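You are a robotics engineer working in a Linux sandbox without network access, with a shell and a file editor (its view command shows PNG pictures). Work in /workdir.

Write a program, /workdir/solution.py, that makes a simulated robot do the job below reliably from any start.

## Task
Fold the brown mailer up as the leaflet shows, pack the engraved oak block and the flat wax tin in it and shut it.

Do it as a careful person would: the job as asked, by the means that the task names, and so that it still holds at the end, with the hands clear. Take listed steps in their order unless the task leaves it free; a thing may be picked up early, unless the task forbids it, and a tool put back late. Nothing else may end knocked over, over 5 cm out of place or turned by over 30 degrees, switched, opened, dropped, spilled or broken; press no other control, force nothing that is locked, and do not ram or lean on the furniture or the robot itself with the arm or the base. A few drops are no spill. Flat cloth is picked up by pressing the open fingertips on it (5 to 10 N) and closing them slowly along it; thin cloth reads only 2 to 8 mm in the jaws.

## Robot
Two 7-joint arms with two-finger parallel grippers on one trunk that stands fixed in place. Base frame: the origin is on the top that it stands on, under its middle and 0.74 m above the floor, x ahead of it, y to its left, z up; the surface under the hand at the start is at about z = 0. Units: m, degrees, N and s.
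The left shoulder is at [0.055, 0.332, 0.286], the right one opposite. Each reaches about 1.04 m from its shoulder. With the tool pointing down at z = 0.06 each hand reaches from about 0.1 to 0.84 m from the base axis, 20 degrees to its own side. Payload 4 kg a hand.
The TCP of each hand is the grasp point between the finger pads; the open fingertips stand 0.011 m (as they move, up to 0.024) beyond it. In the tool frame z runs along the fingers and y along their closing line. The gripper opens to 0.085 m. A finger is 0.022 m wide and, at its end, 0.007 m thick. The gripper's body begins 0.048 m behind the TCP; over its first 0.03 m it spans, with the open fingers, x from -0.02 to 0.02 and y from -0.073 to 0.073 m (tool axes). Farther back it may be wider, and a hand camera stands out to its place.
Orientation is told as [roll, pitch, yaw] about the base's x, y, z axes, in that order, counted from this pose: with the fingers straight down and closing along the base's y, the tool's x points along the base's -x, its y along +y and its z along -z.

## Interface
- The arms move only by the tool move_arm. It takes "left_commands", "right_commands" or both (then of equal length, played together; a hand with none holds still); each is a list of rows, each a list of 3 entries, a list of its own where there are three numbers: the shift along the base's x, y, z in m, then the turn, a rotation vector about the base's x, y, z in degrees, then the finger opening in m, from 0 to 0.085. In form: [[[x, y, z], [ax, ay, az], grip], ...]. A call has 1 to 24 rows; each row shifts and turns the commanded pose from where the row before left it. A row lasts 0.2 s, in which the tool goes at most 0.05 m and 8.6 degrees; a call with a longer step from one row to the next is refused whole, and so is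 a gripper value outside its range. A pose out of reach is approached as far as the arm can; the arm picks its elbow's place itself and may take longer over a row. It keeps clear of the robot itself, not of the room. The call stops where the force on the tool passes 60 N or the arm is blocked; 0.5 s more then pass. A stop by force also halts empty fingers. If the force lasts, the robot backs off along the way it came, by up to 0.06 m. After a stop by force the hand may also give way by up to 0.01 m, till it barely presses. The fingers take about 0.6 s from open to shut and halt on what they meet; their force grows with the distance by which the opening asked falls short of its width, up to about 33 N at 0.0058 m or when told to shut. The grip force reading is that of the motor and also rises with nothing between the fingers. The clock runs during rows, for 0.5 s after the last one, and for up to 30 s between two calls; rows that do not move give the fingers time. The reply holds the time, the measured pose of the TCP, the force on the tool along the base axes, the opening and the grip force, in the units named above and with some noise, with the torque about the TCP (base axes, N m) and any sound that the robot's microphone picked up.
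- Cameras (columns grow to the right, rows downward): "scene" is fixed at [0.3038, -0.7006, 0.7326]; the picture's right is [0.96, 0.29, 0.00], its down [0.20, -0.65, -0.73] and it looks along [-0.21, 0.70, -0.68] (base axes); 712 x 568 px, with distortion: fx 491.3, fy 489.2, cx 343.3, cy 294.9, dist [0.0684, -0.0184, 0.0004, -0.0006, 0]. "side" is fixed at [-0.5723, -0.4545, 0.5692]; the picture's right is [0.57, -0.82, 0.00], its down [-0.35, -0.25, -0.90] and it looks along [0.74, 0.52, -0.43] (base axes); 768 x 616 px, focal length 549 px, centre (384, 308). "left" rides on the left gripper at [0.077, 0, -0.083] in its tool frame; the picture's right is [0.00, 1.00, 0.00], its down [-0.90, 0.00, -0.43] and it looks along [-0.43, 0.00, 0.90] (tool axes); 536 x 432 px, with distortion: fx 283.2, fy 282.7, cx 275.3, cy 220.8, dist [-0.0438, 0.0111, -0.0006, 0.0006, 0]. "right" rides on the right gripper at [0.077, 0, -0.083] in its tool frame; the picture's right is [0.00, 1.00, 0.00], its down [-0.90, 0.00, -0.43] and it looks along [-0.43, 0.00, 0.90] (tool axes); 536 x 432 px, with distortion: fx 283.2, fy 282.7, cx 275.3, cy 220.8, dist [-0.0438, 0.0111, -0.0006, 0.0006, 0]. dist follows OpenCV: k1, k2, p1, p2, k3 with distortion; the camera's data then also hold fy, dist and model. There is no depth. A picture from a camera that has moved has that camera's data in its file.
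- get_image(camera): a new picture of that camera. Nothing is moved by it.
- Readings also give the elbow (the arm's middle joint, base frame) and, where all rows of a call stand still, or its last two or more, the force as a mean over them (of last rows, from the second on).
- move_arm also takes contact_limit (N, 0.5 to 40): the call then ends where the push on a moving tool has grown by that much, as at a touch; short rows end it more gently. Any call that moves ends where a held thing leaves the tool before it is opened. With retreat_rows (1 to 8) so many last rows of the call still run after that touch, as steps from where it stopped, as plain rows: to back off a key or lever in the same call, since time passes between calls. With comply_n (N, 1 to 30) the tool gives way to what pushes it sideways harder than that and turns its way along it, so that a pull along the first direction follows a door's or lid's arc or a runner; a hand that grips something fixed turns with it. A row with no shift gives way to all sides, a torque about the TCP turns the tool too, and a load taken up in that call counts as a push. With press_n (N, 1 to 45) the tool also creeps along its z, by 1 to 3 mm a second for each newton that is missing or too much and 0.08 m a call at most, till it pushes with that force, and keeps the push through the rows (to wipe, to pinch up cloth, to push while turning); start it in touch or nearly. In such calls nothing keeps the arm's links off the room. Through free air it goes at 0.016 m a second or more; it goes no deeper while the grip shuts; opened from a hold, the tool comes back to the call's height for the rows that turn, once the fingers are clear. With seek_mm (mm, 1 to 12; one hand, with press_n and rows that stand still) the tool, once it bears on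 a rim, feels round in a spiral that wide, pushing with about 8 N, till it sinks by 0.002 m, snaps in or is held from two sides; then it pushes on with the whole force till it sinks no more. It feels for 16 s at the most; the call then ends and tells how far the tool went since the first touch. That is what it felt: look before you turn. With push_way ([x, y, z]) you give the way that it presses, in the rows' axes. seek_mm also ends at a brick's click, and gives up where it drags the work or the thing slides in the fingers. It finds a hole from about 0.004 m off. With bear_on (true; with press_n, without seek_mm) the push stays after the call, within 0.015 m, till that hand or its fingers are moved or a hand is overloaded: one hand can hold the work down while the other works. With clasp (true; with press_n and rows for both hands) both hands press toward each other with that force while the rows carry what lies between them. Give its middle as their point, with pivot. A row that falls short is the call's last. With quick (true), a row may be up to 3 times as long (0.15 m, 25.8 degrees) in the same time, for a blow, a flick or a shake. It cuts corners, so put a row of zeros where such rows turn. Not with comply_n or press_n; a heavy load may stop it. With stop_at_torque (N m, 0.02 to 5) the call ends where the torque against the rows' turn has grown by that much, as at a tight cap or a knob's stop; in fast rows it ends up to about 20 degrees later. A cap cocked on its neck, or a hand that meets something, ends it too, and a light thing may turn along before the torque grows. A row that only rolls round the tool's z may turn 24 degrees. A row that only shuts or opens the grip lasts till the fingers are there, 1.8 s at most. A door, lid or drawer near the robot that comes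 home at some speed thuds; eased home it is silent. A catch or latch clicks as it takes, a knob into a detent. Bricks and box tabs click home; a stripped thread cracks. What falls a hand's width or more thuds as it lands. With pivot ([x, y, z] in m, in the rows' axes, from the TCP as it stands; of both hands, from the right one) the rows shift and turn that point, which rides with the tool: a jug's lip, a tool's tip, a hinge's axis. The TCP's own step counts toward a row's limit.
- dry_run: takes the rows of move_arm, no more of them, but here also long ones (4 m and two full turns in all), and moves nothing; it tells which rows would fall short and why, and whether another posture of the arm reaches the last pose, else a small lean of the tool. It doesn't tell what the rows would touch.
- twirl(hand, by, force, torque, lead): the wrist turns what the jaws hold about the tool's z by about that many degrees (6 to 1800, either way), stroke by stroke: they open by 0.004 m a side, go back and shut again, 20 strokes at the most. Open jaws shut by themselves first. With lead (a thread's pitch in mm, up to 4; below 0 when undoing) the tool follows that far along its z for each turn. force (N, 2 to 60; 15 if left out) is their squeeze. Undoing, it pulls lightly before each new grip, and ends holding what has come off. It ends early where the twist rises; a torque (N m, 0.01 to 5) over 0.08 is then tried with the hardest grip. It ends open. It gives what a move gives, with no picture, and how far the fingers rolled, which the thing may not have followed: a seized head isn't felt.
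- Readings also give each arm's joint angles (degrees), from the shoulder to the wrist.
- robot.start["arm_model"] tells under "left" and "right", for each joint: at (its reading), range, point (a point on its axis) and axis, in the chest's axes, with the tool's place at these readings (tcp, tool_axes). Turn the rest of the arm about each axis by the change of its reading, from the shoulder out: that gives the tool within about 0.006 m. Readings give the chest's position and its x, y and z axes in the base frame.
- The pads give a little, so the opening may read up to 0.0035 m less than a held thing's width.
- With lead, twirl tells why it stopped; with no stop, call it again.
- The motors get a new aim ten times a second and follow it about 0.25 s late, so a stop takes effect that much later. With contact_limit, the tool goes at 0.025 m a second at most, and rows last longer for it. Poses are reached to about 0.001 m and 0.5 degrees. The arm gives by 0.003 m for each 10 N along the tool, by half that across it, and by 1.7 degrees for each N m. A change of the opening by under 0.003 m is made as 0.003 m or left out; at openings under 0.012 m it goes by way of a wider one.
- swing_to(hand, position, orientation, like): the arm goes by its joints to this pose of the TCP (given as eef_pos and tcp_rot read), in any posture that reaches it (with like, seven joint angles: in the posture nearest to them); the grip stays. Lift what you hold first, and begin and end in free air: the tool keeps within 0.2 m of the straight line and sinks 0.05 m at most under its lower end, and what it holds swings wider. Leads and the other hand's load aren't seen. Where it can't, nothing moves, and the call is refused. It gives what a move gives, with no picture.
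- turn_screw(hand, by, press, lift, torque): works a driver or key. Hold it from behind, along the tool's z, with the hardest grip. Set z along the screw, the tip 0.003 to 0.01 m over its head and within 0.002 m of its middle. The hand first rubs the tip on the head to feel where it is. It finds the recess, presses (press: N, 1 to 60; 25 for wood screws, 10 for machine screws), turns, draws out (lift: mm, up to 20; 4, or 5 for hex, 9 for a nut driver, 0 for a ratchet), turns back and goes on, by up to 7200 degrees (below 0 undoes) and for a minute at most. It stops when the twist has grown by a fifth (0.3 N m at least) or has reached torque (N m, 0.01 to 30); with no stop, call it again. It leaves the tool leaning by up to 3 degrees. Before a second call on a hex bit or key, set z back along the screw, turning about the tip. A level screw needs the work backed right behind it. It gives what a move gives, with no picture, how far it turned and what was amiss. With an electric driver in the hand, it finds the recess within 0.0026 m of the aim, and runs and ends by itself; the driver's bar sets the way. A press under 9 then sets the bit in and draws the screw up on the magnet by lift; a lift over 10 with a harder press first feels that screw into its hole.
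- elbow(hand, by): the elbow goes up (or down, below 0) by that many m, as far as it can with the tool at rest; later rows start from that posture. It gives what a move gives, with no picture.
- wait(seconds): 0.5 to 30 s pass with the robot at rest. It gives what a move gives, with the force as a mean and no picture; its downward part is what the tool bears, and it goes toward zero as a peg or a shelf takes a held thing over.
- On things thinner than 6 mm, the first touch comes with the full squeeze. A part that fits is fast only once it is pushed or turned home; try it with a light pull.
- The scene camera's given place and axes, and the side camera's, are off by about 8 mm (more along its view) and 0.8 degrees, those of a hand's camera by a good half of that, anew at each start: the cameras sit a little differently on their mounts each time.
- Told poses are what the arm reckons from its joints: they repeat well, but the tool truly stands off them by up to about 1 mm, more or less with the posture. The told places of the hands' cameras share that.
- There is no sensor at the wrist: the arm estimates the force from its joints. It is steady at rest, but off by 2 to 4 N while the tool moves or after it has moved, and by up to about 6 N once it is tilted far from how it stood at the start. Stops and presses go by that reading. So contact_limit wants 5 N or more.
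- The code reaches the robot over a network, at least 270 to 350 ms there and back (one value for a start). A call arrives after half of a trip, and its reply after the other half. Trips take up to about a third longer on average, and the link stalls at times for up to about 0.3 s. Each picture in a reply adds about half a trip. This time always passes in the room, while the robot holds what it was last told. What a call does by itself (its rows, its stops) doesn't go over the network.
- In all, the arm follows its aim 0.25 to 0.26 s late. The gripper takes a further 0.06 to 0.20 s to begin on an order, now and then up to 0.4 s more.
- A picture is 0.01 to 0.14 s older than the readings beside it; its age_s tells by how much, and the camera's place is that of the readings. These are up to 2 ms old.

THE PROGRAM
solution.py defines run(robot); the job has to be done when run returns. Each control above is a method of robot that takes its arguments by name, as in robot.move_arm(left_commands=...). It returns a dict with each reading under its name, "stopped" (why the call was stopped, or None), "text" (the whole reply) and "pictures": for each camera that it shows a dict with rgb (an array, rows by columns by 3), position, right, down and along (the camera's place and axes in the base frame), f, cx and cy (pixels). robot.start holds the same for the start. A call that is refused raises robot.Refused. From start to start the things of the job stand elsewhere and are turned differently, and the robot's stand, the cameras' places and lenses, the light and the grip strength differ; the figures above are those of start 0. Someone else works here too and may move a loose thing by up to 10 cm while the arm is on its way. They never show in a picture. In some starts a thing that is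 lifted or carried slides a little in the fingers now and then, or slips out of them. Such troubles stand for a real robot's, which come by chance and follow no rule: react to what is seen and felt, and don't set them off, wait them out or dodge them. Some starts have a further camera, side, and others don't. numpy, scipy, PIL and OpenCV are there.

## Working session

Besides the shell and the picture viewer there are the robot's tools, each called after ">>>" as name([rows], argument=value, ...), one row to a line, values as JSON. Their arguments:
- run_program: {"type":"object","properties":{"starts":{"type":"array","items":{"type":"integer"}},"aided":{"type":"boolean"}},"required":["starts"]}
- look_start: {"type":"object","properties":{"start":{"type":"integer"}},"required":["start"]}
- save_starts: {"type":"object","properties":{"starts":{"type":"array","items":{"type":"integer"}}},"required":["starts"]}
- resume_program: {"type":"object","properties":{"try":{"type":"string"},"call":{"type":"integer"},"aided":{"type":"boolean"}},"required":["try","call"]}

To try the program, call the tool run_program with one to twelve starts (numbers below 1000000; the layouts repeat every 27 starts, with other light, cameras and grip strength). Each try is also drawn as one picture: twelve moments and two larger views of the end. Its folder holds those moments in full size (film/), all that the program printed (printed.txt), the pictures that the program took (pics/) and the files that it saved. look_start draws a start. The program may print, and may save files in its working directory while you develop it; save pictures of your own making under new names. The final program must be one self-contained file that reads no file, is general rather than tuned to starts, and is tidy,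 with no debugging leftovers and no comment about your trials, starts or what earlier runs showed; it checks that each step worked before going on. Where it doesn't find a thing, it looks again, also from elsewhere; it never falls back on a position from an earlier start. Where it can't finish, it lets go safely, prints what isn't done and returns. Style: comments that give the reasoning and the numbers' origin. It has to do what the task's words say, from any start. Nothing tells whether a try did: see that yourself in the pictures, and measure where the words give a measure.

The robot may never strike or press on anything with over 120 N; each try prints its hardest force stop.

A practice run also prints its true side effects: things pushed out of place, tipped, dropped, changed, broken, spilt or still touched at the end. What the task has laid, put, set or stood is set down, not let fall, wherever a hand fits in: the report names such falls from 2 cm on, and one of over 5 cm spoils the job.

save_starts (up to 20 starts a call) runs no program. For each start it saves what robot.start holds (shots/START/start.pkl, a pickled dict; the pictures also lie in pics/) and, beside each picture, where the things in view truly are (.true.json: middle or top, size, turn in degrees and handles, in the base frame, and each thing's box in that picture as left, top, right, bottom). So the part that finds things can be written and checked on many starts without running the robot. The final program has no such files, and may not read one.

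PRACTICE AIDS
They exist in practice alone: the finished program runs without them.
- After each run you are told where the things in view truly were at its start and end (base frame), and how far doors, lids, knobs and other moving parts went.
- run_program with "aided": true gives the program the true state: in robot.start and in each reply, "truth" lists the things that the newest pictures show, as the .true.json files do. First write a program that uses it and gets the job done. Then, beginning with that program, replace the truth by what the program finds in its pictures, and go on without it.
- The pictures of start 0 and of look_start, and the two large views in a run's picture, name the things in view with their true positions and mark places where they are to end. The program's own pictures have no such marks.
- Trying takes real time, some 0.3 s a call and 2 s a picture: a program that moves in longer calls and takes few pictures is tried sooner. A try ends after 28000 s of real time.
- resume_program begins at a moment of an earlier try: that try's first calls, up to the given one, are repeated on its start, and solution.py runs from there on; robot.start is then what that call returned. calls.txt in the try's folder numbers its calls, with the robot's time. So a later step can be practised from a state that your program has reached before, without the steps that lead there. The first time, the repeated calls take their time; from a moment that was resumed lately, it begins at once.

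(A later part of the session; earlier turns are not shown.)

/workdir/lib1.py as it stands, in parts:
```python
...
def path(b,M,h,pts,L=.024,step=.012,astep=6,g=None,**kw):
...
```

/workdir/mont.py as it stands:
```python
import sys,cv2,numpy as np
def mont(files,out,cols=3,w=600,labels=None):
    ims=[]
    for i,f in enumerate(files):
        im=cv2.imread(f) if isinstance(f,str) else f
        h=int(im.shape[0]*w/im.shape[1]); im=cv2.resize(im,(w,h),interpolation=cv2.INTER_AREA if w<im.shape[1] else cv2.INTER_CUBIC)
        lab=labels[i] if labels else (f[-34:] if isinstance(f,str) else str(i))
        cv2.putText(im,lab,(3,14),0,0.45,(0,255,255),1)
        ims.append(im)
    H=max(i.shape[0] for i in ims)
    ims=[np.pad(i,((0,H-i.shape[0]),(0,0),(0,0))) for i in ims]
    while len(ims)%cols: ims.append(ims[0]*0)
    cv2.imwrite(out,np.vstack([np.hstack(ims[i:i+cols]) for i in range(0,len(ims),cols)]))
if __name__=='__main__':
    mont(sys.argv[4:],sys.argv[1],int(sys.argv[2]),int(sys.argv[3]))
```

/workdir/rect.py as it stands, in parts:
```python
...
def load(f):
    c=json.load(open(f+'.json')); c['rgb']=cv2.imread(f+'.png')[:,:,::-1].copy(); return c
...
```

```bash
cd /workdir; python3 - <<'E'
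import pickle,numpy as np
np.set_printoptions(suppress=True,precision=4,linewidth=150)
s=pickle.load(open('shots/0/start.pkl','rb'))
print(s.keys())
import json
print(json.dumps(s['arm_model'])[:2500])
E
cat runs/012_start18/solution.py | sed -n '/^def run/,$p'; cat runs/011_start18/solution.py | sed -n '/^def run/,$p'; cat runs/005_start18/solution.py | sed -n '/^def run/,$p' | head -30
```

```text
dict_keys(['stopped', 'text', 't', 'left_eef_pos', 'left_tcp_rot', 'left_force', 'left_moment', 'left_grip_width', 'left_grip_force', 'left_joint angles', 'left_elbow', 'right_eef_pos', 'right_tcp_rot', 'right_force', 'right_moment', 'right_grip_width', 'right_grip_force', 'right_joint angles', 'right_elbow', 'chest position', 'chest axes', 'pictures', 'arm_model'])
{"left": {"at": [-64.12, 5.74, 8.95, 97.22, -0.92, 77.09, -106.76], "range": [[-175.0, 175.0], [-126.0, 126.0], [-175.0, 175.0], [2.0, 145.0], [-175.0, 175.0], [-117.0, 117.0], [-175.0, 175.0]], "point": [[0.06, 0.33, -0.1283], [0.0552, 0.3323, 0.0], [0.0586, 0.3541, 0.2094], [0.0739, 0.3712, 0.4186], [0.1386, 0.5638, 0.372], [0.1686, 0.6627, 0.3483], [0.1687, 0.6626, 0.1809]], "axis": [[0.0, 0.0, -1.0], [-0.8997, 0.4365, 0.0], [0.0437, 0.09, 0.995], [-0.9564, 0.2918, 0.0156], [0.2812, 0.9334, -0.2232], [-0.9575, 0.2884, -0.0001], [0.0001, 0.0002, -1.0]], "slides": [false, false, false, false, false, false, false], "tcp": [0.1688, 0.6627, 0.0388], "tool_axes": [[-1.0, 0.0, -0.0001], [0.0, 1.0, 0.0002], [0.0001, 0.0002, -1.0]]}, "right": {"at": [51.64, 26.04, 1.85, 75.36, -0.91, 78.54, 130.22], "range": [[-175.0, 175.0], [-126.0, 126.0], [-175.0, 175.0], [2.0, 145.0], [-175.0, 175.0], [-117.0, 117.0], [-175.0, 175.0]], "point": [[0.06, -0.33, -0.1283], [0.0642, -0.3333, 0.0], [0.1265, -0.2649, 0.1891], [0.179, -0.1883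, 0.378], [0.3059, -0.0281, 0.3368], [0.3728, 0.0513, 0.3158], [0.3726, 0.0518, 0.1484]], "axis": [[0.0, 0.0, 1.0], [-0.7842, 0.6205, 0.0], [-0.2724, -0.3443, -0.8985], [-0.7658, 0.6429, -0.0141], [-0.6325, -0.749, 0.1974], [-0.7639, 0.6454, 0.0014], [0.0003, -0.0018, 1.0]], "slides": [false, false, false, false, false, false, false], "tcp": [0.3725, 0.052, 0.0063], "tool_axes": [[-1.0, -0.0005, 0.0003], [-0.0005, 1.0, 0.0018], [-0.0003, 0.0018, -1.0]]}}
def run(robot):
    b=Bot(robot)
    M=Frame((.216,.086),-8)
    T=lambda *a,**k:(tip(b,M,*a,**k),tst(b,M,a[0]))
    P=lambda *a,**k:(path(b,M,*a,**k),tst(b,M,a[0]))
    def arc(a):
        if a<=90: return (-61.4-11-67*cosd(a)-1.5*sind(a),-20,max(1,1.5+67*sind(a)-14))
        return (-61.4-11-53*cosd(a)-1.5*sind(a),-20,1.5+53*sind(a)-1.5*cosd(a))
    cur=14
    T('right',(-150,-20,3))
    for goal in (45,60,90,105,120,135):
        P('right',[arc(a) for a in np.arange(cur-5,goal+.1,5)]+[arc(goal)])
        truth(robot,('right',),tag='held')
        P('right',[arc(a) for a in np.arange(goal,max(goal-50,5),-10)])
        th=truth(robot,('right',),tag='free')
        cur=th['brown mailer front wall']['now']
    robot.wait(seconds=10)
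    truth(robot,('right',))
    robot.wait(seconds=30)
    truth(robot,('right',))
def run(robot):
    b=Bot(robot)
    M=Frame((.213,.086),-8)
    T=lambda *a,**k:(tip(b,M,*a,**k),tst(b,M,a[0]))
    P=lambda *a,**k:(path(b,M,*a,**k),tst(b,M,a[0]))
    T('left',(35.2,75.1,20))
    T('left',(-5,-20,20),[-.6,-.3,-1],[0,1,0])
    T('left',(-5,-20,0),contact_limit=8)
    z=M.inv(b.p['left']+b.R['left'][:,2]*.024)[2]
    T('left',(-5,-20,z-12))
    truth(robot,('left',))
    T('right',(-145,-20,-1.5))
    T('right',(-132.5,-20,-1.5),step=.002)
    tst(b,M,'left')
    arc=lambda a,r=60.1:(-61.4-11-r*cosd(a),-20,-1.5+r*sind(a))
    for a in range(5,41,5):
        P('right',[arc(a-2.5),arc(a)])
        tst(b,M,'left')
        th=truth(robot,('right',))
        if a>8 and th['brown mailer front wall']['now']<a/3: return
    P('right',[arc(45,58),arc(50,56),arc(55,53),arc(60,50)])
    truth(robot,('right',))
    T('right',(-150,-20,43),step=.02)
    truth(robot,('right',))
def run(robot):
    b=Bot(robot)
    M=mframe({t['name']:t for t in robot.start['truth']})
    T=lambda *a,**k:(tip(b,M,*a,**k),tst(b,M,a[0]))
    b.go('right',(.3,-.15,.28),g=0)
    zl=[.15,-.35,-1]
    T('left',(35,75,120),[-.25,-.3,-1],[1,0,0],g=0)
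    T('left',(35,75,20))
    T('left',(35,75,-5),contact_limit=10)
    b.last=robot.wait(seconds=.5);tst(b,M,'left')
    T('right',(-100,-50,150),[0,0,-1],[0,1,0],g=0)
    T('right',(-145,-20,15),[0,0,-1],[0,1,0],g=0)
    T('right',(-145,-20,-5),contact_limit=5)
    b.last=robot.wait(seconds=.5);tst(b,M,'right')
    truth(robot,('right',))
```

View /workdir/runs/012_start18/film.png

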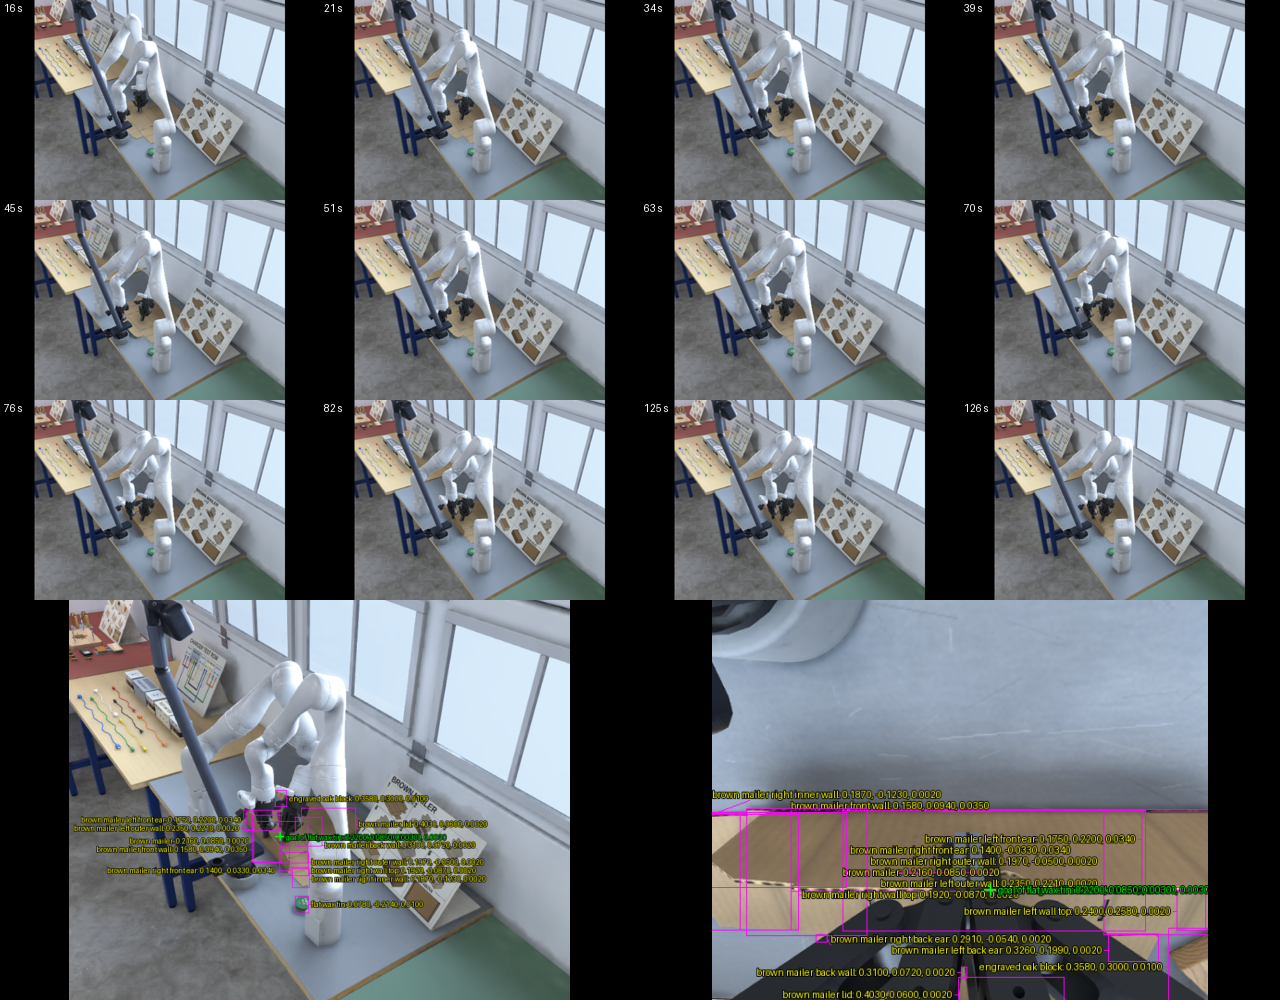

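```bash
mkdir -p /workdir/src; cd /workdir; cat > src/core.py <<'E'
import numpy as np, cv2, time
from scipy.spatial.transform import Rotation

def sind(a): return np.sin(np.radians(a))
def cosd(a): return np.cos(np.radians(a))
def vec(*a): return np.array(a,float)
def unit(v):
    v=np.asarray(v,float); return v/np.linalg.norm(v)
def turn(v): return Rotation.from_rotvec(np.asarray(v,float),degrees=True).as_matrix()
def turn_of(R): return Rotation.from_matrix(R).as_rotvec(degrees=True)
def wrap(a): return (a+180)%360-180
DOWN=np.diag([-1.,1.,-1.])
def aim(lu=0,lv=0,cam=180):
    """tool axes: wrist leaning lu deg toward +u, lv toward +v; camera side toward azimuth cam"""
    z=-unit([np.tan(np.radians(lu)),np.tan(np.radians(lv)),1])
    x=vec(cosd(cam),sind(cam),0); x[2]=-(x[:2]@z[:2])/z[2]; x=unit(x)
    return np.array([x,np.cross(z,x),z]).T
def axes(z,x):
    z=unit(z); x=unit(np.asarray(x,float)-z*np.dot(x,z)); return np.array([x,np.cross(z,x),z]).T
def tip_len(g):
    # four-bar finger: 57.5 mm link
    return 24-57.5*(1-np.sqrt(1-((g/2-5.6)/57.5)**2))
class Frame:
    def __init__(s,R=None,p=(0,0,0)):
        s.R=np.eye(3) if R is None else R; s.p=np.asarray(p,float)
    def __call__(s,q): return np.asarray(q,float)@s.R.T+s.p
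    def inv(s,q): return (np.asarray(q,float)-s.p)@s.R
    def __matmul__(s,o): return Frame(s.R@o.R,s(o.p))
    def inverse(s): return Frame(s.R.T,-s.p@s.R)
    @property
    def yaw(s): return np.degrees(np.arctan2(s.R[1,0],s.R[0,0]))
def flat(x,y,yaw): return Frame(turn([0,0,yaw]),(x,y,0))

def _panels():
    P={'base':(None,None,None,[(-61.4,-103.2),(61.4,-103.2),(61.4,103.2),(-61.4,103.2)]),
       'front':('base',(-61.4,0),(-1,0),[(-61.4,-100),(-61.4,100),(-128.5,100),(-128.5,11),(-121,8),(-117.5,0),(-121,-8),(-128.5,-11),(-128.5,-100)]),
       'back':('base',(61.4,0),(1,0),[(61.4,-100),(128.5,-100),(128.5,100),(61.4,100)]),
       'lid':('back',(128.5,0),(1,0),[(128.5,-92),(248,-92),(248,92),(128.5,92)]),
       'tuck':('lid',(248,0),(1,0),[(248,-88),(291,-88),(305,-82),(311,-68),(311,68),(305,82),(291,88),(248,88)])}
    for s,n in((1,'L'),(-1,'R')):
        m=lambda pts:[(u,s*v) for u,v in pts][::s]
        P['fear'+n]=('front',(0,s*100),(0,s),m([(-65,100),(-65,158.5),(-111,158.5),(-126,132),(-127,100)]))
        P['bear'+n]=('back',(0,s*100),(0,s),m([(65,100),(127,100),(126,132),(111,158.5),(65,158.5)]))
        P['outer'+n]=('base',(0,s*103.2),(0,s),m([(-63,103.2),(63,103.2),(63,170.2),(-63,170.2)]))
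        P['top'+n]=('outer'+n,(0,s*170.2),(0,s),m([(-60,170.2),(60,170.2),(60,177),(-60,177)]))
        P['inner'+n]=('top'+n,(0,s*177),(0,s),m([(-59,177),(59,177),(56,243.5),(-56,243.5)]))
        P['wing'+n]=('lid',(0,s*92),(0,s),m([(131,92),(243,92),(223,151),(185,151),(165,143),(145,122),(131,95)]))
    return P
PANELS=_panels()
def panel_frames(ang):
    F={}
    for n,(par,h,d,_) in PANELS.items():
        if par is None: F[n]=Frame(); continue
        R=turn(np.cross([*d,0],[0,0,1])*ang.get(n,0)); h=vec(*h,1.5)
        F[n]=F[par]@Frame(R,h-R@h)
    return F
E
cat > model.py <<'E'
import sys; sys.path.insert(0,'src')
from core import *
import pickle
from matplotlib.path import Path
E
python3 -c "import matplotlib; print(matplotlib.__version__)"; python3 -c "import numba" ; which gcc g++ cc
```

```text
Traceback (most recent call last):
  File "<string>", line 1, in <module>
    import matplotlib; print(matplotlib.__version__)
    ^^^^^^^^^^^^^^^^^
ModuleNotFoundError: No module named 'matplotlib'
Traceback (most recent call last):
  File "<string>", line 1, in <module>
    import numba
ModuleNotFoundError: No module named 'numba'
which: no gcc in (/usr/local/sbin:/usr/local/bin:/usr/sbin:/usr/bin:/sbin:/bin)
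which: no g++ in (/usr/local/sbin:/usr/local/bin:/usr/sbin:/usr/bin:/sbin:/bin)
which: no cc in (/usr/local/sbin:/usr/local/bin:/usr/sbin:/usr/bin:/sbin:/bin)
```

```bash
cd /workdir; cat > model.py <<'E'
import sys; sys.path.insert(0,'/workdir/src')
from core import *
import pickle, functools
np.set_printoptions(suppress=True,precision=1,linewidth=160)
def prims(g):
    h=g/2; zt=tip_len(g); a=38.9-45.8*g/85; D=(30.6+31.7*cosd(a),-83.5+31.7*sind(a))
    boxes={'pad':((-11,h,zt-38),(11,h+7,zt)),'fol':((-11,h+2,zt-44),(11,h+12,zt-9)),
           'base':((-30,0,-104),(30,42,-68)),'cam':((30,0,-116),(100,25,-83)),'sbox':((-57,0,-126),(-30,20,-86)),'mod':((30,0,-165),(83,45,-141))}
    caps={'kn':((h+6,zt-45),(h+24,zt-51),6,14),'coup':((h+24,zt-51),D,7,11),'drv':((30.6,-83.5),D,8,11),'spr':((13.2,-77.5),(h+6,zt-44),6,19.5)}
    cyl={'body':(38,-138,-104),'wrist':(46,-355,-138)}
    return boxes,caps,cyl
def _ext(*d):
    d=np.stack(d,-1); return np.linalg.norm(np.maximum(d,0),axis=-1)+np.minimum(d.max(-1),0)
def sdf_parts(q,g):
    x,y,z=q[:,0],np.abs(q[:,1]),q[:,2]; B,C,Y=prims(g); out={}
    for n,(lo,hi) in B.items():
        out[n]=_ext(np.maximum(lo[0]-x,x-hi[0]),np.maximum(lo[1]-y,y-hi[1]) if lo[1]>0 else y-hi[1],np.maximum(lo[2]-z,z-hi[2]))
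    for n,(a,b,r,w) in C.items():
        a=np.array(a);d=np.array(b)-a; t=np.clip(((y-a[0])*d[0]+(z-a[1])*d[1])/(d@d),0,1)
        out[n]=_ext(np.hypot(y-a[0]-t*d[0],z-a[1]-t*d[1])-r,np.abs(x)-w)
    for n,(r,z0,z1) in Y.items(): out[n]=_ext(np.hypot(x,y)-r,np.maximum(z0-z,z-z1))
    return out
@functools.lru_cache(None)
def hand_pts(g):
    G=np.stack(np.meshgrid(np.arange(-60,102,5.),np.arange(-75,76,5.),np.arange(-360,30,5.),indexing='ij'),-1).reshape(-1,3)
    f=lambda q:np.min(list(sdf_parts(q,g).values()),0)
    d=f(G); k=np.abs(d)<2.6; G=G[k]; d=d[k]
    n=np.stack([f(G+e*.01)-d for e in np.eye(3)],-1)/.01
    G=G-n*d[:,None]
    return G[(G[:,2]>-110)|(np.arange(len(G))%3==0)]
@functools.lru_cache(None)
def panel_pts(n,step=4):
    poly=np.array(PANELS[n][3],np.float32); out=[]
    for a,b in zip(poly,np.roll(poly,-1,0)):
        k=max(1,int(np.linalg.norm(b-a)/2)); out+=list(a+(b-a)*np.arange(k)[:,None]/k)
    lo,hi=poly.min(0),poly.max(0)
    for u in np.arange(lo[0],hi[0],step):
        for v in np.arange(lo[1],hi[1],step):
            if cv2.pointPolygonTest(poly,(float(u),float(v)),False)>0: out.append((u,v))
    out=np.array(out,float); return np.c_[out,np.full(len(out),1.5)]
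def tcp_frame(tip,R,g): return Frame(R,np.asarray(tip,float)-R[:,2]*tip_len(g))
def vs_panels(T,g,ang,M=Frame()):
    res=[]
    for n,F in panel_frames(ang).items():
        d=sdf_parts(T.inv(M(F(panel_pts(n)))),g)
        res+=[(v.min()-1.5,k,n) for k,v in d.items()]
    return sorted(res)
def env_d(P,leaf=True):
    x,y,z=P.T; out={}
    out['mastbase']=_ext(np.hypot(x,y)-52,z-48)
    out['plate']=_ext(np.abs(x+20)-90,np.abs(y)-28,np.abs(z-102)-14)
    out['pole']=np.hypot(x+np.maximum(z-110,0)*.176,y)-21
    out['armbase']=_ext(np.hypot(x-60,np.abs(y)-330)-48,z-335)
    if leaf:
        out['leaflet']=_ext((310+np.maximum(y+270,0)*.1+.5*z-x)*.894,y-0,z-268)
        out['wall']=530-x
    return out
def vs_env(T,g,leaf=True):
    P=T(hand_pts(round(g))); d=env_d(P,leaf); r=[(v.min(),'hand',k) for k,v in d.items()]
    r.append((P[hand_pts(round(g))[:,2]<-18,2].min(),'hand','table'))
    return sorted(r)
def vs_hand(T1,g1,T2,g2):
    d=sdf_parts(T1.inv(T2(hand_pts(round(g2)))),g1); return sorted((v.min(),k,'other') for k,v in d.items())
S0=pickle.load(open('/workdir/shots/0/start.pkl','rb'))
class Arm:
    def __init__(s,h,start=S0):
        m=start['arm_model'][h]; s.q0=np.array(m['at']); s.rng=np.array(m['range']); c=np.array(start['chest position'])
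        s.pt=(np.array(m['point'])+c)*1000; s.ax=np.array([unit(a) for a in m['axis']]); s.T0=Frame(Rotation.from_matrix(np.array(m['tool_axes']).T).as_matrix(),(np.array(m['tcp'])+c)*1000)
        s.q=np.array(start[h+'_joint angles'],float); s.h=h
    def fk(s,q):
        F=Frame(); pts=[];axs=[]
        for i in range(7):
            pts.append(F(s.pt[i])); axs.append(F.R@s.ax[i])
            R=turn(s.ax[i]*(q[i]-s.q0[i])); F=F@Frame(R,s.pt[i]-R@s.pt[i])
        return F@s.T0,np.array(pts),np.array(axs)
    def ik(s,T,q=None,it=12,k=.15):
        q=(s.q if q is None else q).copy()
        for i in range(it):
            F,p,a=s.fk(q); e=np.r_[T.p-F.p,np.radians(turn_of(T.R@F.R.T))*200]
            J=np.r_[np.cross(a,F.p-p).T,a.T*200]; free=np.ones(7)
            for _ in range(3):
                Jf=J*free; Ji=Jf.T@np.linalg.inv(Jf@Jf.T+25*np.eye(6))
                w=np.zeros(7); w[2]=-k*np.radians(q[2])*(i<it-3)
                dq=np.degrees(Ji@e+(np.eye(7)-Ji@Jf)@(w*free))
                dq*=min(1,15/max(abs(dq).max(),1e-9))
                bad=(q+dq<s.rng[:,0])|(q+dq>s.rng[:,1])
                if not bad.any(): break
                free[bad]=0
            q=np.clip(q+dq,s.rng[:,0],s.rng[:,1])
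        F,p,a=s.fk(q)
        return q,np.linalg.norm(T.p-F.p),np.linalg.norm(turn_of(T.R@F.R.T))
    def seed(s,T):
        """analytic-ish elbow-up seed"""
        W=T.p-310*T.R[:,2]; az=np.degrees(np.arctan2(W[1]-s.pt[0,1],W[0]-s.pt[0,0])); sg=s.ax[0,2]
        best=None
        for j5 in(0,60,-60):
            for j6 in(40,-30):
                q=vec(az*sg,25,0,125,j5,j6,0)
                F=s.fk(q)[0]; a=s.fk(q)[2][6]
                q[6]=np.clip(np.degrees(np.arctan2(np.cross(F.R[:,0],T.R[:,0])@a,F.R[:,0]@T.R[:,0])),-170,170)
                q,e,r=s.ik(T,q,30); c=e*10+r*30+abs(q[2])+abs(q[4])*.3
                if best is None or c<best[0]: best=(c,q)
        s.q=best[1]; return s.q
SH={'left':vec(60,330,286),'right':vec(60,-330,286)}
def check(keys,M,h,other=None,leaf=True,lim=12,ik=True,tag=''):
    """keys: list of (tip,R,g,angles) in the mailer frame"""
    arm=Arm(h); print('==',tag,h)
    for i,(tip,R,g,ang) in enumerate(keys):
        T=M@tcp_frame(tip,R,g); r=vs_panels(T,g,ang,M)+vs_env(T,g,leaf)
        if other: r+=vs_hand(T,g,M@tcp_frame(*other[:3]),other[2])[:1]
        seen=set();txt=[]
        for d,a,b in sorted(r):
            k=(a in('pad','fol'),b)
            if d<(lim if b!='other' else 40) and k not in seen: seen.add(k); txt.append(f'{a}/{b} {d:.0f}')
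        W=T.p-310*T.R[:,2]; s=''
        if ik:
            if i==0: arm.seed(T)
            else:
                for t in np.arange(1,5)/4: arm.q,e,re=arm.ik(Frame(turn(turn_of(T.R@Tp.R.T)*t)@Tp.R,Tp.p+(T.p-Tp.p)*t),it=6)
            arm.q,e,re=arm.ik(T,it=5); s=' '.join(f'{x:.0f}' for x in arm.q)+(f' ERR {e:.0f} {re:.0f}' if e>1 or re>1 else '')
        Tp=T
        print(np.round(tip).astype(int),f'W{np.linalg.norm(W-SH[h]):.0f}',s,'|',', '.join(txt))
def draw(M,ang,hands,out='v/a.png',views=((-150,25),(-90,0),(180,0),(180,89)),k=1.0,c=None):
    ims=[]; c=M.p+vec(0,0,120) if c is None else c
    for az,el in views:
        a=-vec(cosd(az)*cosd(el),sind(az)*cosd(el),sind(el)); r=unit(np.cross(a,[0,0,1])); d=np.cross(a,r)
        im=np.full((520,620,3),255,np.uint8); pr=lambda P:np.c_[(P-c)@r*k+310,(P-c)@d*k+260].astype(np.int32)
        for n,F in panel_frames(ang).items():
            P=np.array(PANELS[n][3],float); cv2.polylines(im,[pr(M(F(np.c_[P,np.full(len(P),1.5)])))],True,(30,90,160),1,cv2.LINE_AA)
        for (tip,R,g,*_),col in zip(hands,((200,60,0),(0,140,0),(0,0,200),(120,0,120))):
            for x,y in pr((M@tcp_frame(tip,R,g))(hand_pts(round(g)))): cv2.circle(im,(int(x),int(y)),0,col)
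        ims.append(im)
    cv2.imwrite(out,np.vstack([np.hstack(ims[:2]),np.hstack(ims[2:])]) if len(ims)==4 else np.hstack(ims))
if __name__=='__main__':
    for s in (1,5,9):
        st=pickle.load(open(f'shots/{s}/start.pkl','rb'))
        for h in SH:
            T=Arm(h).fk(st[h+'_joint angles'])[0]; print(T.p,np.array(st[h+'_eef_pos'])*1000,T.R[:,0])
    draw(flat(220,0,0),dict(front=90,back=90,fearL=90,bearL=45,outerR=45),[((-61,-60,3),aim(0,0,-90),3),((0,120,60),aim(0,0,180),85)])
E
python3 model.py
```

```text
[462.2 423.2 234.6] [462.  423.4 234.3] [-1. -0.  0.]
[376.2 -15.9 333.8] [376.  -15.8 333.8] [-1. -0. -0.]
[372.4 -49.2 320.9] [372.9 -49.2 320.6] [-1.  0.  0.]
[ 392.  -489.5  303.4] [ 392.1 -489.7  303. ] [-1. -0. -0.]
[ 64.7 801.5 287.3] [ 64.8 801.5 287.4] [-1.  0.  0.]
[372.4  52.5 277.1] [372.4  52.2 276.6] [-1.  0.  0.]
```

View /workdir/v/a.png

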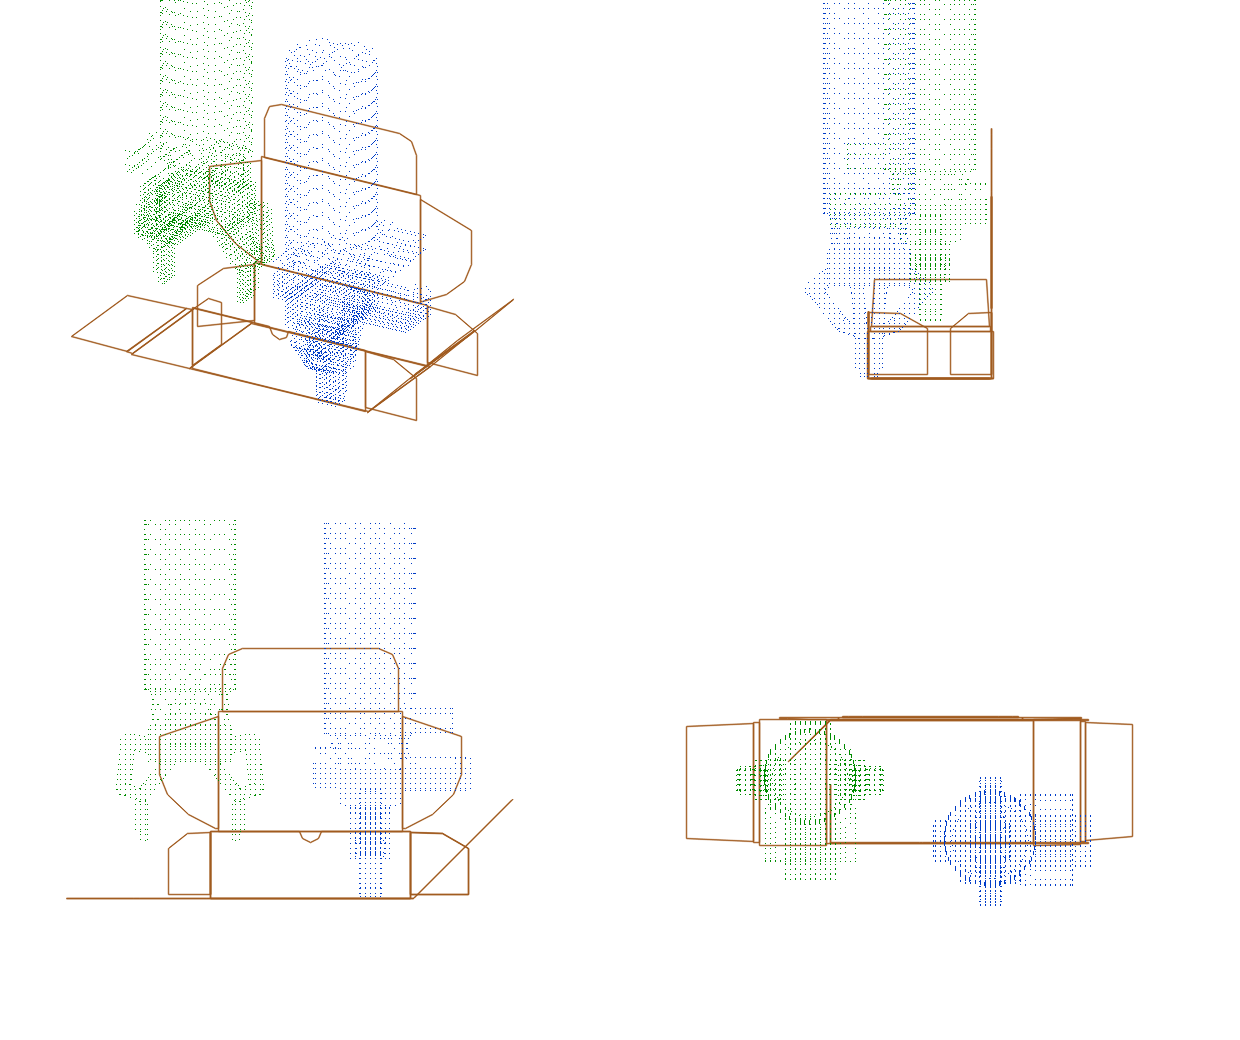

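```bash
cd /workdir; sed -i 's/-R\[:,2\]\*tip_len(g))/-R[:,2]*24)/' model.py
cat > src/motion.py <<'E'
TIP=24.
BASE={'left':vec(60,330,286),'right':vec(60,-330,286)}
SIDE={'left':1,'right':-1}
OTHER={'left':'right','right':'left'}
class Rig:
    def __init__(s,robot):
        s.robot=robot; s.last=robot.start; s.at={}; s.g={}
        for h in BASE: s.at[h]=s.measured(h); s.g[h]=min(85,s.last[h+'_grip_width']*1000)
    def measured(s,h):
        R=Rotation.from_euler('xyz',s.last[h+'_tcp_rot'],degrees=True).as_matrix()@DOWN
        return Frame(R,vec(*s.last[h+'_eef_pos'])*1000+R[:,2]*TIP)
    def width(s,h): return s.last[h+'_grip_width']*1000
    def force(s,h): return vec(*s.last[h+'_force'])
    def rows(s,h,keys,step,swing):
        out=[]; T=s.at[h]; g=s.g[h]
        for K,g1 in keys:
            g1=g if g1 is None else g1
            rv=turn_of(K.R@T.R.T); d=K.p-T.p
            n=int(max(1,np.ceil(np.linalg.norm(d)/step),np.ceil(np.linalg.norm(rv)/swing)))
            out+=[(Frame(turn(rv*i/n)@T.R,T.p+d*i/n),g+(g1-g)*i/n) for i in range(1,n+1)]
            T,g=K,g1
        return out
    def play(s,plan,step=40,swing=8,**kw):
        R={h:s.rows(h,k,step,swing) for h,k in plan.items()}; n=max(map(len,R.values()))
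        for h in R: R[h]+=R[h][-1:]*(n-len(R[h]))
        for i in range(0,n,24):
            cmd={}
            for h in R:
                T=s.at[h]; cmd[h+'_commands']=rows=[]
                for K,g in R[h][i:i+24]:
                    rows.append([list((K.p-K.R[:,2]*TIP-T.p+T.R[:,2]*TIP)/1000),list(turn_of(K.R@T.R.T)),float(np.clip(g,0,85))/1000]); T=K
                s.at[h],s.g[h]=T,g
            s.last=s.robot.move_arm(**cmd,**kw)
            if s.last['stopped']:
                for h in R: s.at[h]=s.measured(h)
                return False
        return True
    def path(s,h,M,keys,**kw):
        """keys: (tip[,R[,g]]) in frame M"""
        out=[]; R=M.R.T@s.at[h].R
        for k in keys:
            R=R if len(k)<2 or k[1] is None else k[1]
            out.append((M@Frame(R,k[0]),k[2] if len(k)>2 else None))
        return s.play({h:out},**kw)
    def go(s,h,M,tip,R=None,g=None,**kw): return s.path(h,M,[(tip,R,g)],**kw)
    def grip(s,h,g): return s.play({h:[(s.at[h],g)]})
    def posture(s,h,T):
        """lean toward x, y and camera bearing counted from the arm's outward direction"""
        z=-T.R[:,2]; W=T.p+334*z-BASE[h]; out=np.degrees(np.arctan2(W[1],W[0]))
        return vec(np.degrees(np.arctan2(z[0],z[2])),np.degrees(np.arctan2(z[1],z[2])),out+wrap(np.degrees(np.arctan2(T.R[1,0],T.R[0,0]))-out))
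    def transit_keys(s,h,T,g=None,high=290):
        A=s.at[h]; a,b=s.posture(h,A),s.posture(h,T)
        up=vec(*A.p[:2],max(high,A.p[2])); over=vec(*T.p[:2],max(high,T.p[2]))
        n=int(max(1,np.ceil(np.abs(b-a).max()/24)))
        keys=[(Frame(A.R,up),None)] if up[2]>A.p[2]+1 else []
        keys+=[(Frame(aim(*(a+(b-a)*i/n)),up+(over-up)*i/n),g) for i in range(1,n+1)]
        return keys+([(T,g)] if over[2]>T.p[2]+1 else [])
    def transit(s,h,M,tip,R,g=None,high=290,**kw):
        return s.play({h:s.transit_keys(h,M@Frame(R,tip),g,high)},step=45,swing=8.3,**kw)
    def press(s,h,M,tip,depth=10):
        """down to a touch, then `depth` mm further"""
        s.go(h,M,vec(*tip)-vec(0,0,8),contact_limit=7,step=5)
        z=s.at[h].p[2]
        s.go(h,M,(tip[0],tip[1],z-depth),step=5)
        return z
WORLD=Frame()
E
cat > src/dev.py <<'E'
np.set_printoptions(suppress=True,precision=1,linewidth=200)
SHORT={'front wall':'front','back wall':'back','lid':'lid','tuck flap':'tuck'}
for a,n in(('left','L'),('right','R')):
    for k,v in(('front ear','fear'),('back ear','bear'),('outer wall','outer'),('wall top','top'),('inner wall','inner'),('lid wing','wing')): SHORT[a+' '+k]=v+n
class Truth:
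    def __init__(s,rig): s.rig=rig; s.ang={}; s.things={}; s.M=None
    def take(s,lst,tag='',pr=True):
        th={x['name']:x for x in lst}; s.things.update(th); new={}
        for k,x in th.items():
            if 'now' in x and k[13:] in SHORT: new[SHORT[k[13:]]]=x['now']
        s.ang.update(new); m=th.get('brown mailer')
        if m:
            yaw=m['yaw']+90; c=vec(*m['centre'])*1000
            F=panel_frames(s.ang); A=[(0,0)];B=[c[:2]]
            for k,x in th.items():
                if 'pivot' in x and k[13:] in('left outer wall','right outer wall','back wall','front wall'):
                    A.append(PANELS[SHORT[k[13:]]][1]); B.append(vec(*x['pivot'][:2])*1000)
            A=np.array(A,float);B=np.array(B)
            s.M=flat(*(B-A@turn([0,0,yaw])[:2,:2].T).mean(0),yaw)
        if pr: print('TRUE',tag,(s.M.p[:2],round(s.M.yaw),'z',m['centre'][2],'tilt',m['tilt']) if m else None,' '.join(f'{k}={v:.0f}' for k,v in sorted(new.items()) if abs(v)>1))
        return s.M
    def __call__(s,tag='',cam='scene',pr=True): return s.take(s.rig.robot.get_image(camera=cam)['truth'],tag,pr)
def st(rig,M,h,tag=''):
    r=rig.last; T=rig.measured(h)
    ex=[l[:140] for l in r['text'].split('\n') if not l.startswith(('t:','left_','right_','chest','stopped')) and 'joints allow' not in l]
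    print(tag,h[0],r['t'],M.inv(T.p),'F',M.R.T@rig.force(h),'g',round(rig.width(h),1),'q',[round(x) for x in r[h+'_joint angles']],r['stopped'] or '',ex or '')
E
cat > mk.sh <<'E'
#!/bin/bash
cd /workdir; cat src/core.py src/motion.py src/dev.py "$@" > solution.py; python3 -c "import ast;ast.parse(open('solution.py').read())"
E
chmod +x mk.sh
cat > src/moves.py <<'E'
def behind(ang,name,uv,R,gap=0):
    """fingertip centre that touches the outside of a panel at its flat position uv"""
    F=panel_frames(ang)[name]; n=-F.R[:,2]
    a,b=n@R[:,0],n@R[:,1]
    return F((*uv,0))+n*gap+R[:,0]*11*np.clip(a*4,-1,1)+R[:,1]*7*np.clip(b*4,-1,1)
E
cat > t1.py <<'E'
from model import *
exec(open('src/moves.py').read())
# front wall, start 0
M=flat(201,155,-9)
H=((-5,-20,3),aim(25,12,0),0)
print(vs_env(M@tcp_frame(*H),0)[:3]); check([(*H,{})],M,'left')
def arc(a):
    if a<=90: return (-61.4-11-67*cosd(a)-1.5*sind(a),-20,max(1,1.5+67*sind(a)-14))
    return (-61.4-11-53*cosd(a)-1.5*sind(a),-20,1.5+53*sind(a)-1.5*cosd(a))
check([(arc(a),aim(0,0,180),0,{'front':a}) for a in(0,30,60,90,110,130)],M,'right',H)
# back wall
M=flat(165,135,22)
H=((-25,0,3),aim(-8,0,180),0)
check([(*H,{'front':90})],M,'right')
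K=[]
for b,l,t in((0,0,0),(10,8,8),(25,18,12),(40,24,12)):
    A=dict(front=90,back=b,lid=l,tuck=t); K.append((panel_frames(A)['tuck']((311,0,0))+vec(11,0,-8*(b>0)),aim(0,0,180),0,A))
for b,l,t,u,lean in((55,22,5,270,10),(70,20,3,200,25),(85,12,3,150,35),(100,5,3,120,35),(115,-10,3,117,35),(129,-28,3,117,35)):
    A=dict(front=90,back=b,lid=l,tuck=t); R=aim(lean,0,180); K.append((behind(A,'tuck' if u>248 else 'lid' if u>128 else 'back',(u,0),R),R,0,A))
check(K,M,'left',H)
for k in K[-3:]: print(vs_panels(M@tcp_frame(*H),0,k[3],M)[:3])
draw(M,K[-1][3],[H,K[-1]])
E
python3 t1.py
```

```text
[(np.float64(32.20211583899682), 'hand', 'table'), (np.float64(119.01250803145186), 'hand', 'leaflet'), (np.float64(133.2087608165171), 'hand', 'wall')]
==  left
[ -5 -20   3] W319 30 40 1 131 -35 35 12 | pad/base -4
==  right
[-139  -20    1] W490 90 45 0 98 -0 37 81 | pad/front -2
[-131  -20   21] W491 89 43 0 98 -0 40 82 | fol/front -1
[-107  -20   46] W492 86 40 -0 97 0 43 85 | fol/front -0
[-74 -20  54] W492 82 39 -0 97 0 44 89 | fol/front -0, sbox/other 23
[-56 -20  52] W491 80 39 -0 98 0 44 91 | pad/front 1, sbox/other 7
[-39 -20  43] W490 78 40 -0 98 0 42 93 | sbox/other -9, pad/front 1
==  right
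[-25   0   3] W443 86 41 2 108 12 28 107 | pad/base -1, spr/front 6
==  left
[322   0   0] W413 10 39 0 113 -0 27 148 | pad/tuck -2, hand/wall 8
[309   0  68] W416 11 30 0 113 -0 37 147 | fol/tuck -1
[258   0 154] W411 16 16 -0 114 0 50 142 | pad/tuck -0
[193   0 205] W399 22 6 -1 116 0 58 135 | pad/tuck -0
[142   0 193] W393 22 8 -1 117 -8 62 140 | spr/tuck -4, pad/tuck 0
[ 96   0 131] W372 17 20 -1 121 -18 59 152 | pad/lid 0, cam/tuck 7, spr/lid 9
[75  0 84] W372 14 33 -1 121 -24 57 161 | pad/lid 1, cam/tuck 8
[62  0 53] W357 15 37 -1 124 -26 51 164 | pad/back 1, pad/lid 6
[48  0 46] W346 17 37 -1 126 -29 48 165 | pad/back 0, pad/lid 9, cam/other 32
[37  0 39] W336 18 38 -1 128 -31 46 167 | pad/back 0, pad/lid 10, cam/other 20
[(np.float64(-0.9103067860789196), 'pad', 'base'), (np.float64(5.916002279212879), 'spr', 'front'), (np.float64(7.654752931762811), 'fol', 'base')]
[(np.float64(-7.270961628995792), 'wrist', 'tuck'), (np.float64(-4.467196865958243), 'sbox', 'lid'), (np.float64(-0.9103067860789196), 'pad', 'base')]
[(np.float64(-12.523561312983837), 'sbox', 'lid'), (np.float64(-9.548093295526911), 'wrist', 'tuck'), (np.float64(-2.8421972542212757), 'wrist', 'lid')]
```

```bash
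cd /workdir; cat > e1.py <<'E'
def run(robot):
    r=Rig(robot); T=Truth(r); M=T.take(robot.start['truth'])
    v0=-20
    r.play({'right':r.transit_keys('right',M@Frame(aim(0,0,180),(-150,v0,290)),0),'left':r.transit_keys('left',Frame(aim(0,0,90),(330,300,290)),0)})
    M=T('start','right')
    r.transit('left',M,(-5,v0,25),aim(33,12,90)); r.go('left',M,(-5,v0,12))
    print('z',r.press('left',M,(-5,v0,6),11)); st(r,M,'left')
    r.go('right',M,(-148,v0,12)); r.go('right',M,(-146,v0,-1.2),step=5); st(r,M,'right')
    K=[((-132.5,v0,-1.2),)]
    for a in range(5,131,5):
        if a<=90:
            rad=np.interp(a,[0,25,45,90],[60,58,63,67]); z=1.5+67*sind(a)-np.interp(a,[0,25,45],[2.7,8,15])
            K.append(((-61.4-11-rad*cosd(a)-1.5*sind(a),v0,z),))
        else: K.append((behind({'front':a},'front',(-61.4-52,v0),aim(0,0,180)),))
    r.path('right',M,K[:10],step=5); st(r,M,'right'); T('45','right')
    r.path('right',M,K[10:],step=8); st(r,M,'right'); T('130','right')
    r.path('right',M,[((-85,v0,54),),((-90,v0,120),)])
    r.go('left',M,(5,v0,60)); r.transit('left',WORLD,(350,300,290),aim(0,0,90))
    M=T('free','right')
    # pinch the front wall
    r.transit('right',M,(-61.4,-55,95),aim(0,0,90),40,high=150)
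    r.go('right',M,(-61.4,-55,8)); r.grip('right',0); st(r,M,'right'); M=T('pinched','right')
    G=M.inverse()@r.at['right']; N=flat(165,135,22)
    r.play({'right':[(N@G,0)]},step=12,swing=4); st(r,N,'right'); M=T('moved','right')
    r.grip('right',30); r.go('right',M,(-61.4,-55,100)); r.grip('right',0)
    r.transit('right',M,(-25,0,15),aim(-8,0,180),high=120)
    print('z',r.press('right',M,(-25,0,6),10)); st(r,M,'right'); M=T('held','right')
    r.transit('left',M,(332,0,15),aim(0,0,180)); st(r,M,'left'); T('','left')
E
./mk.sh src/moves.py e1.py
```

```text
(no output)
```

>>> run_program(starts=[0], aided=true)

```text
start 0: the program ran to its end; ended at 67 s after 32 calls; force stops 0; side effects: sample mailer is still touched; picture: runs/015_start0/film.png
truly, at the start (base frame, m): brown mailer middle [0.201, 0.155, 0.002], turned -99.0 degrees; engraved oak block middle [0.17, 0.595, 0.01], turned 96.0 degrees; brown mailer inside top [0.205, 0.154, 0.003], turned -99.0 degrees; flat wax tin middle [0.037, -0.109, 0.01], turned -10.0 degrees; brown mailer right lid wing middle [0.37, 0.01, 0.002], turned to 0.0 degrees (shut 90.0, open 0.0); brown mailer lid middle [0.388, 0.126, 0.002], turned to -0.0 degrees (shut 90.0, open 0.0); brown mailer right back ear middle [0.274, 0.014, 0.002], turned to 0.0 degrees (shut 90.0, open 0.0); brown mailer back wall middle [0.296, 0.14, 0.002], turned to -0.0 degrees (shut 90.0, open 0.0); brown mailer tuck flap middle [0.476, 0.112, 0.002], turned to -0.0 degrees (shut 90.0, open 0.0); brown mailer left lid wing middle [0.406, 0.241, 0.002], turned to 0.0 degrees (shut 90.0, open 0.0); brown mailer right outer wall middle [0.18, 0.019, 0.002], turned to 0.0 degrees (shut 90.0, open 0.0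); brown mailer right wall top middle [0.175, -0.017, 0.002], turned to 0.0 degrees (shut 90.0, open 0.0); brown mailer left back ear middle [0.314, 0.266, 0.002], turned to 0.0 degrees (shut 90.0, open 0.0); brown mailer right inner wall middle [0.169, -0.053, 0.002], turned to 0.0 degrees (shut 90.0, open 0.0); mailer leaflet middle [0.431, -0.262, 0.133], turned -95.0 degrees; brown mailer left outer wall middle [0.223, 0.29, 0.002], turned to 0.0 degrees (shut 90.0, open 0.0)
truly, at the end (base frame, m): brown mailer middle [0.167, 0.113, 0.002], turned -91.0 degrees; engraved oak block middle [0.17, 0.595, 0.01], turned 96.0 degrees; brown mailer inside top [0.171, 0.113, 0.003], turned -91.0 degrees; flat wax tin middle [0.037, -0.109, 0.01], turned -10.0 degrees; brown mailer tuck flap middle [0.445, 0.106, 0.002], turned to -0.1 degrees (shut 90.0, open 0.0); brown mailer front wall middle [0.082, 0.115, 0.025], turned to 45.3 degrees (shut 90.0, open 0.0); brown mailer back wall middle [0.262, 0.111, 0.002], turned to -0.0 degrees (shut 90.0, open 0.0); brown mailer left outer wall middle [0.17, 0.25, 0.002], turned to 0.0 degrees (shut 90.0, open 0.0); brown mailer left front ear middle [0.086, 0.243, 0.024], turned to 0.0 degrees (shut 90.0, open 0.0); brown mailer right outer wall middle [0.163, -0.024, 0.002], turned to 0.2 degrees (shut 90.0, open 0.0); brown mailer lid middle [0.355, 0.108, 0.002], turned to 0.1 degrees (shut 90.0, open 0.0); brown mailer right front ear middle [0.079, -0.012, 0.024], turned to 0.0 degrees (shut 90.0, open 0.0); brown mailer left back ear middle [0.264, 0.238, 0.002], turned to 0.0 degrees (shut 90.0, open 0.0); brown mailer left wall top middle [0.171, 0.287, 0.002], turned to -0.0 degrees (shut 90.0, open 0.0); brown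 mailer right back ear middle [0.257, -0.017, 0.002], turned to 0.0 degrees (shut 90.0, open 0.0); brown mailer right wall top middle [0.162, -0.061, 0.002], turned to -0.0 degrees (shut 90.0, open 0.0)
truly, parts that move: brown mailer right lid wing turns from 90 (shut) to 0 (open) degrees: 0 at the start, 0 to 0 on the way, -0 at the end; brown mailer lid turns from 90 (shut) to 0 (open) degrees: -0 at the start, -0.1 to 0.2 on the way, 0.1 at the end; brown mailer right back ear turns from 90 (shut) to 0 (open) degrees: 0 at the start, 0 to 0 on the way, 0 at the end; brown mailer back wall turns from 90 (shut) to 0 (open) degrees: -0 at the start, -1.2 to -0 on the way, -0 at the end; brown mailer tuck flap turns from 90 (shut) to 0 (open) degrees: -0 at the start, -0.1 to -0 on the way, -0.1 at the end; brown mailer left lid wing turns from 90 (shut) to 0 (open) degrees: 0 at the start, 0 to 0 on the way, 0 at the end; brown mailer right outer wall turns from 90 (shut) to 0 (open) degrees: 0 at the start, 0 to 0.5 on the way, 0.2 at the end; brown mailer right wall top turns from 90 (shut) to 0 (open) degrees: 0 at the start, 0 to 0 on the way, -0 at the end
TRUE  (array([201.3, 154.9]), -9, 'z', 0.002, 'tilt', 0) 
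TRUE start (array([201.4, 154.8]), -9, 'z', 0.002, 'tilt', 0) 
z 6.708419727654178
 l 12.7 [ -4.9 -19.8   5.5] F [ 2.  -3.  27.8] g 0.0 q [5, 50, -31, 122, 2, 40, -112]  
 r 16.6 [-146.1  -20.4    0.5] F [ 1.1 -2.   5.2] g 0.0 q [88, 45, -4, 98, 4, 38, 77]  
 r 19.9 [-129.2  -20.7   36.3] F [-14.9  -1.1   1.7] g 0.0 q [84, 41, -6, 97, 4, 42, 80]  
TRUE 45 (array([202. , 154.4]), -9, 'z', 0.002, 'tilt', 0) front=32
 r 24.8 [-41.5 -20.7  42.6] F [-4.4  0.2  0.7] g 0.0 q [75, 40, -5, 98, 5, 42, 89]  
TRUE 130 (array([202.2, 154.4]), -9, 'z', 0.002, 'tilt', 0) front=128
TRUE free (array([202.2, 154.4]), -9, 'z', 0.002, 'tilt', 0) front=66
 r 40.0 [-60.6 -55.3   9.1] F [ 1.  -0.7  2.5] g 0.0 q [88, 41, 12, 107, -14, 34, 14]  
TRUE pinched (array([210.8, 155.4]), -8, 'z', 0.002, 'tilt', 0) front=27
 r 43.0 [-71.1 -56.5   8.3] F [2.2 1.8 1.4] g 0.0 q [84, 37, 4, 117, -6, 27, 36]  
TRUE moved (array([181.4, 118.6]), -1, 'z', 0.002, 'tilt', 0) front=40
z 4.633566350202315
 r 54.9 [-25.3  -0.3   4.1] F [-1.1 -5.9 19.9] g 0.0 q [80, 42, -4, 105, 19, 34, 80]  
TRUE held (array([166.6, 112.8]), -1, 'z', 0.002, 'tilt', 0) front=45
 l 66.6 [329.2  -1.6  12.7] F [ 1.2 -2.4  0.6] g 0.0 q [-6, 62, -61, 96, 61, 62, 106]  
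TRUE  (array([166.6, 113.2]), -1, 'z', 0.002, 'tilt', 0) front=45
```

```bash
cd /workdir; ls runs/015_start0/film runs/015_start0/pics; cat runs/015_start0/calls.txt | tr '\n' ';'; python3 mont.py v/a.png 3 520 $(ls runs/015_start0/pics/*.png | head -6)
```

```text
runs/015_start0/film:
00_0s.png
01_8s.png
02_15s.png
03_20s.png
04_27s.png
05_32s.png
06_39s.png
07_45s.png
08_52s.png
09_62s.png
10_67s.png
11_67s.png

runs/015_start0/pics:
000_left.json
000_left.png
000_right.json
000_right.png
000_scene.json
000_scene.png
000_side.json
000_side.png
002_right.json
002_right.png
012_right.json
012_right.png
015_right.json
015_right.png
021_right.json
021_right.png
026_right.json
026_right.png
028_right.json
028_right.png
037_right.json
037_right.png
041_left.json
041_left.png
1 3.9 s move_arm;2 4.3 s get_image;3 8.5 s move_arm;4 9.6 s move_arm;5 11.2 s move_arm;6 12.7 s move_arm;7 15.1 s move_arm;8 16.6 s move_arm;9 19.9 s move_arm;10 20.3 s get_image;11 24.8 s move_arm;12 25.2 s get_image;13 27.2 s move_arm;14 28.5 s move_arm;15 32.5 s move_arm;16 32.9 s get_image;17 37.0 s move_arm;18 38.5 s move_arm;19 40.0 s move_arm;20 40.3 s get_image;21 43.0 s move_arm;22 43.4 s get_image;23 45.0 s move_arm;24 46.5 s move_arm;25 48.0 s move_arm;26 51.7 s move_arm;27 53.5 s move_arm;28 54.9 s move_arm;29 55.3 s get_image;30 61.9 s move_arm;31 66.6 s move_arm;32 67.0 s get_image;
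```

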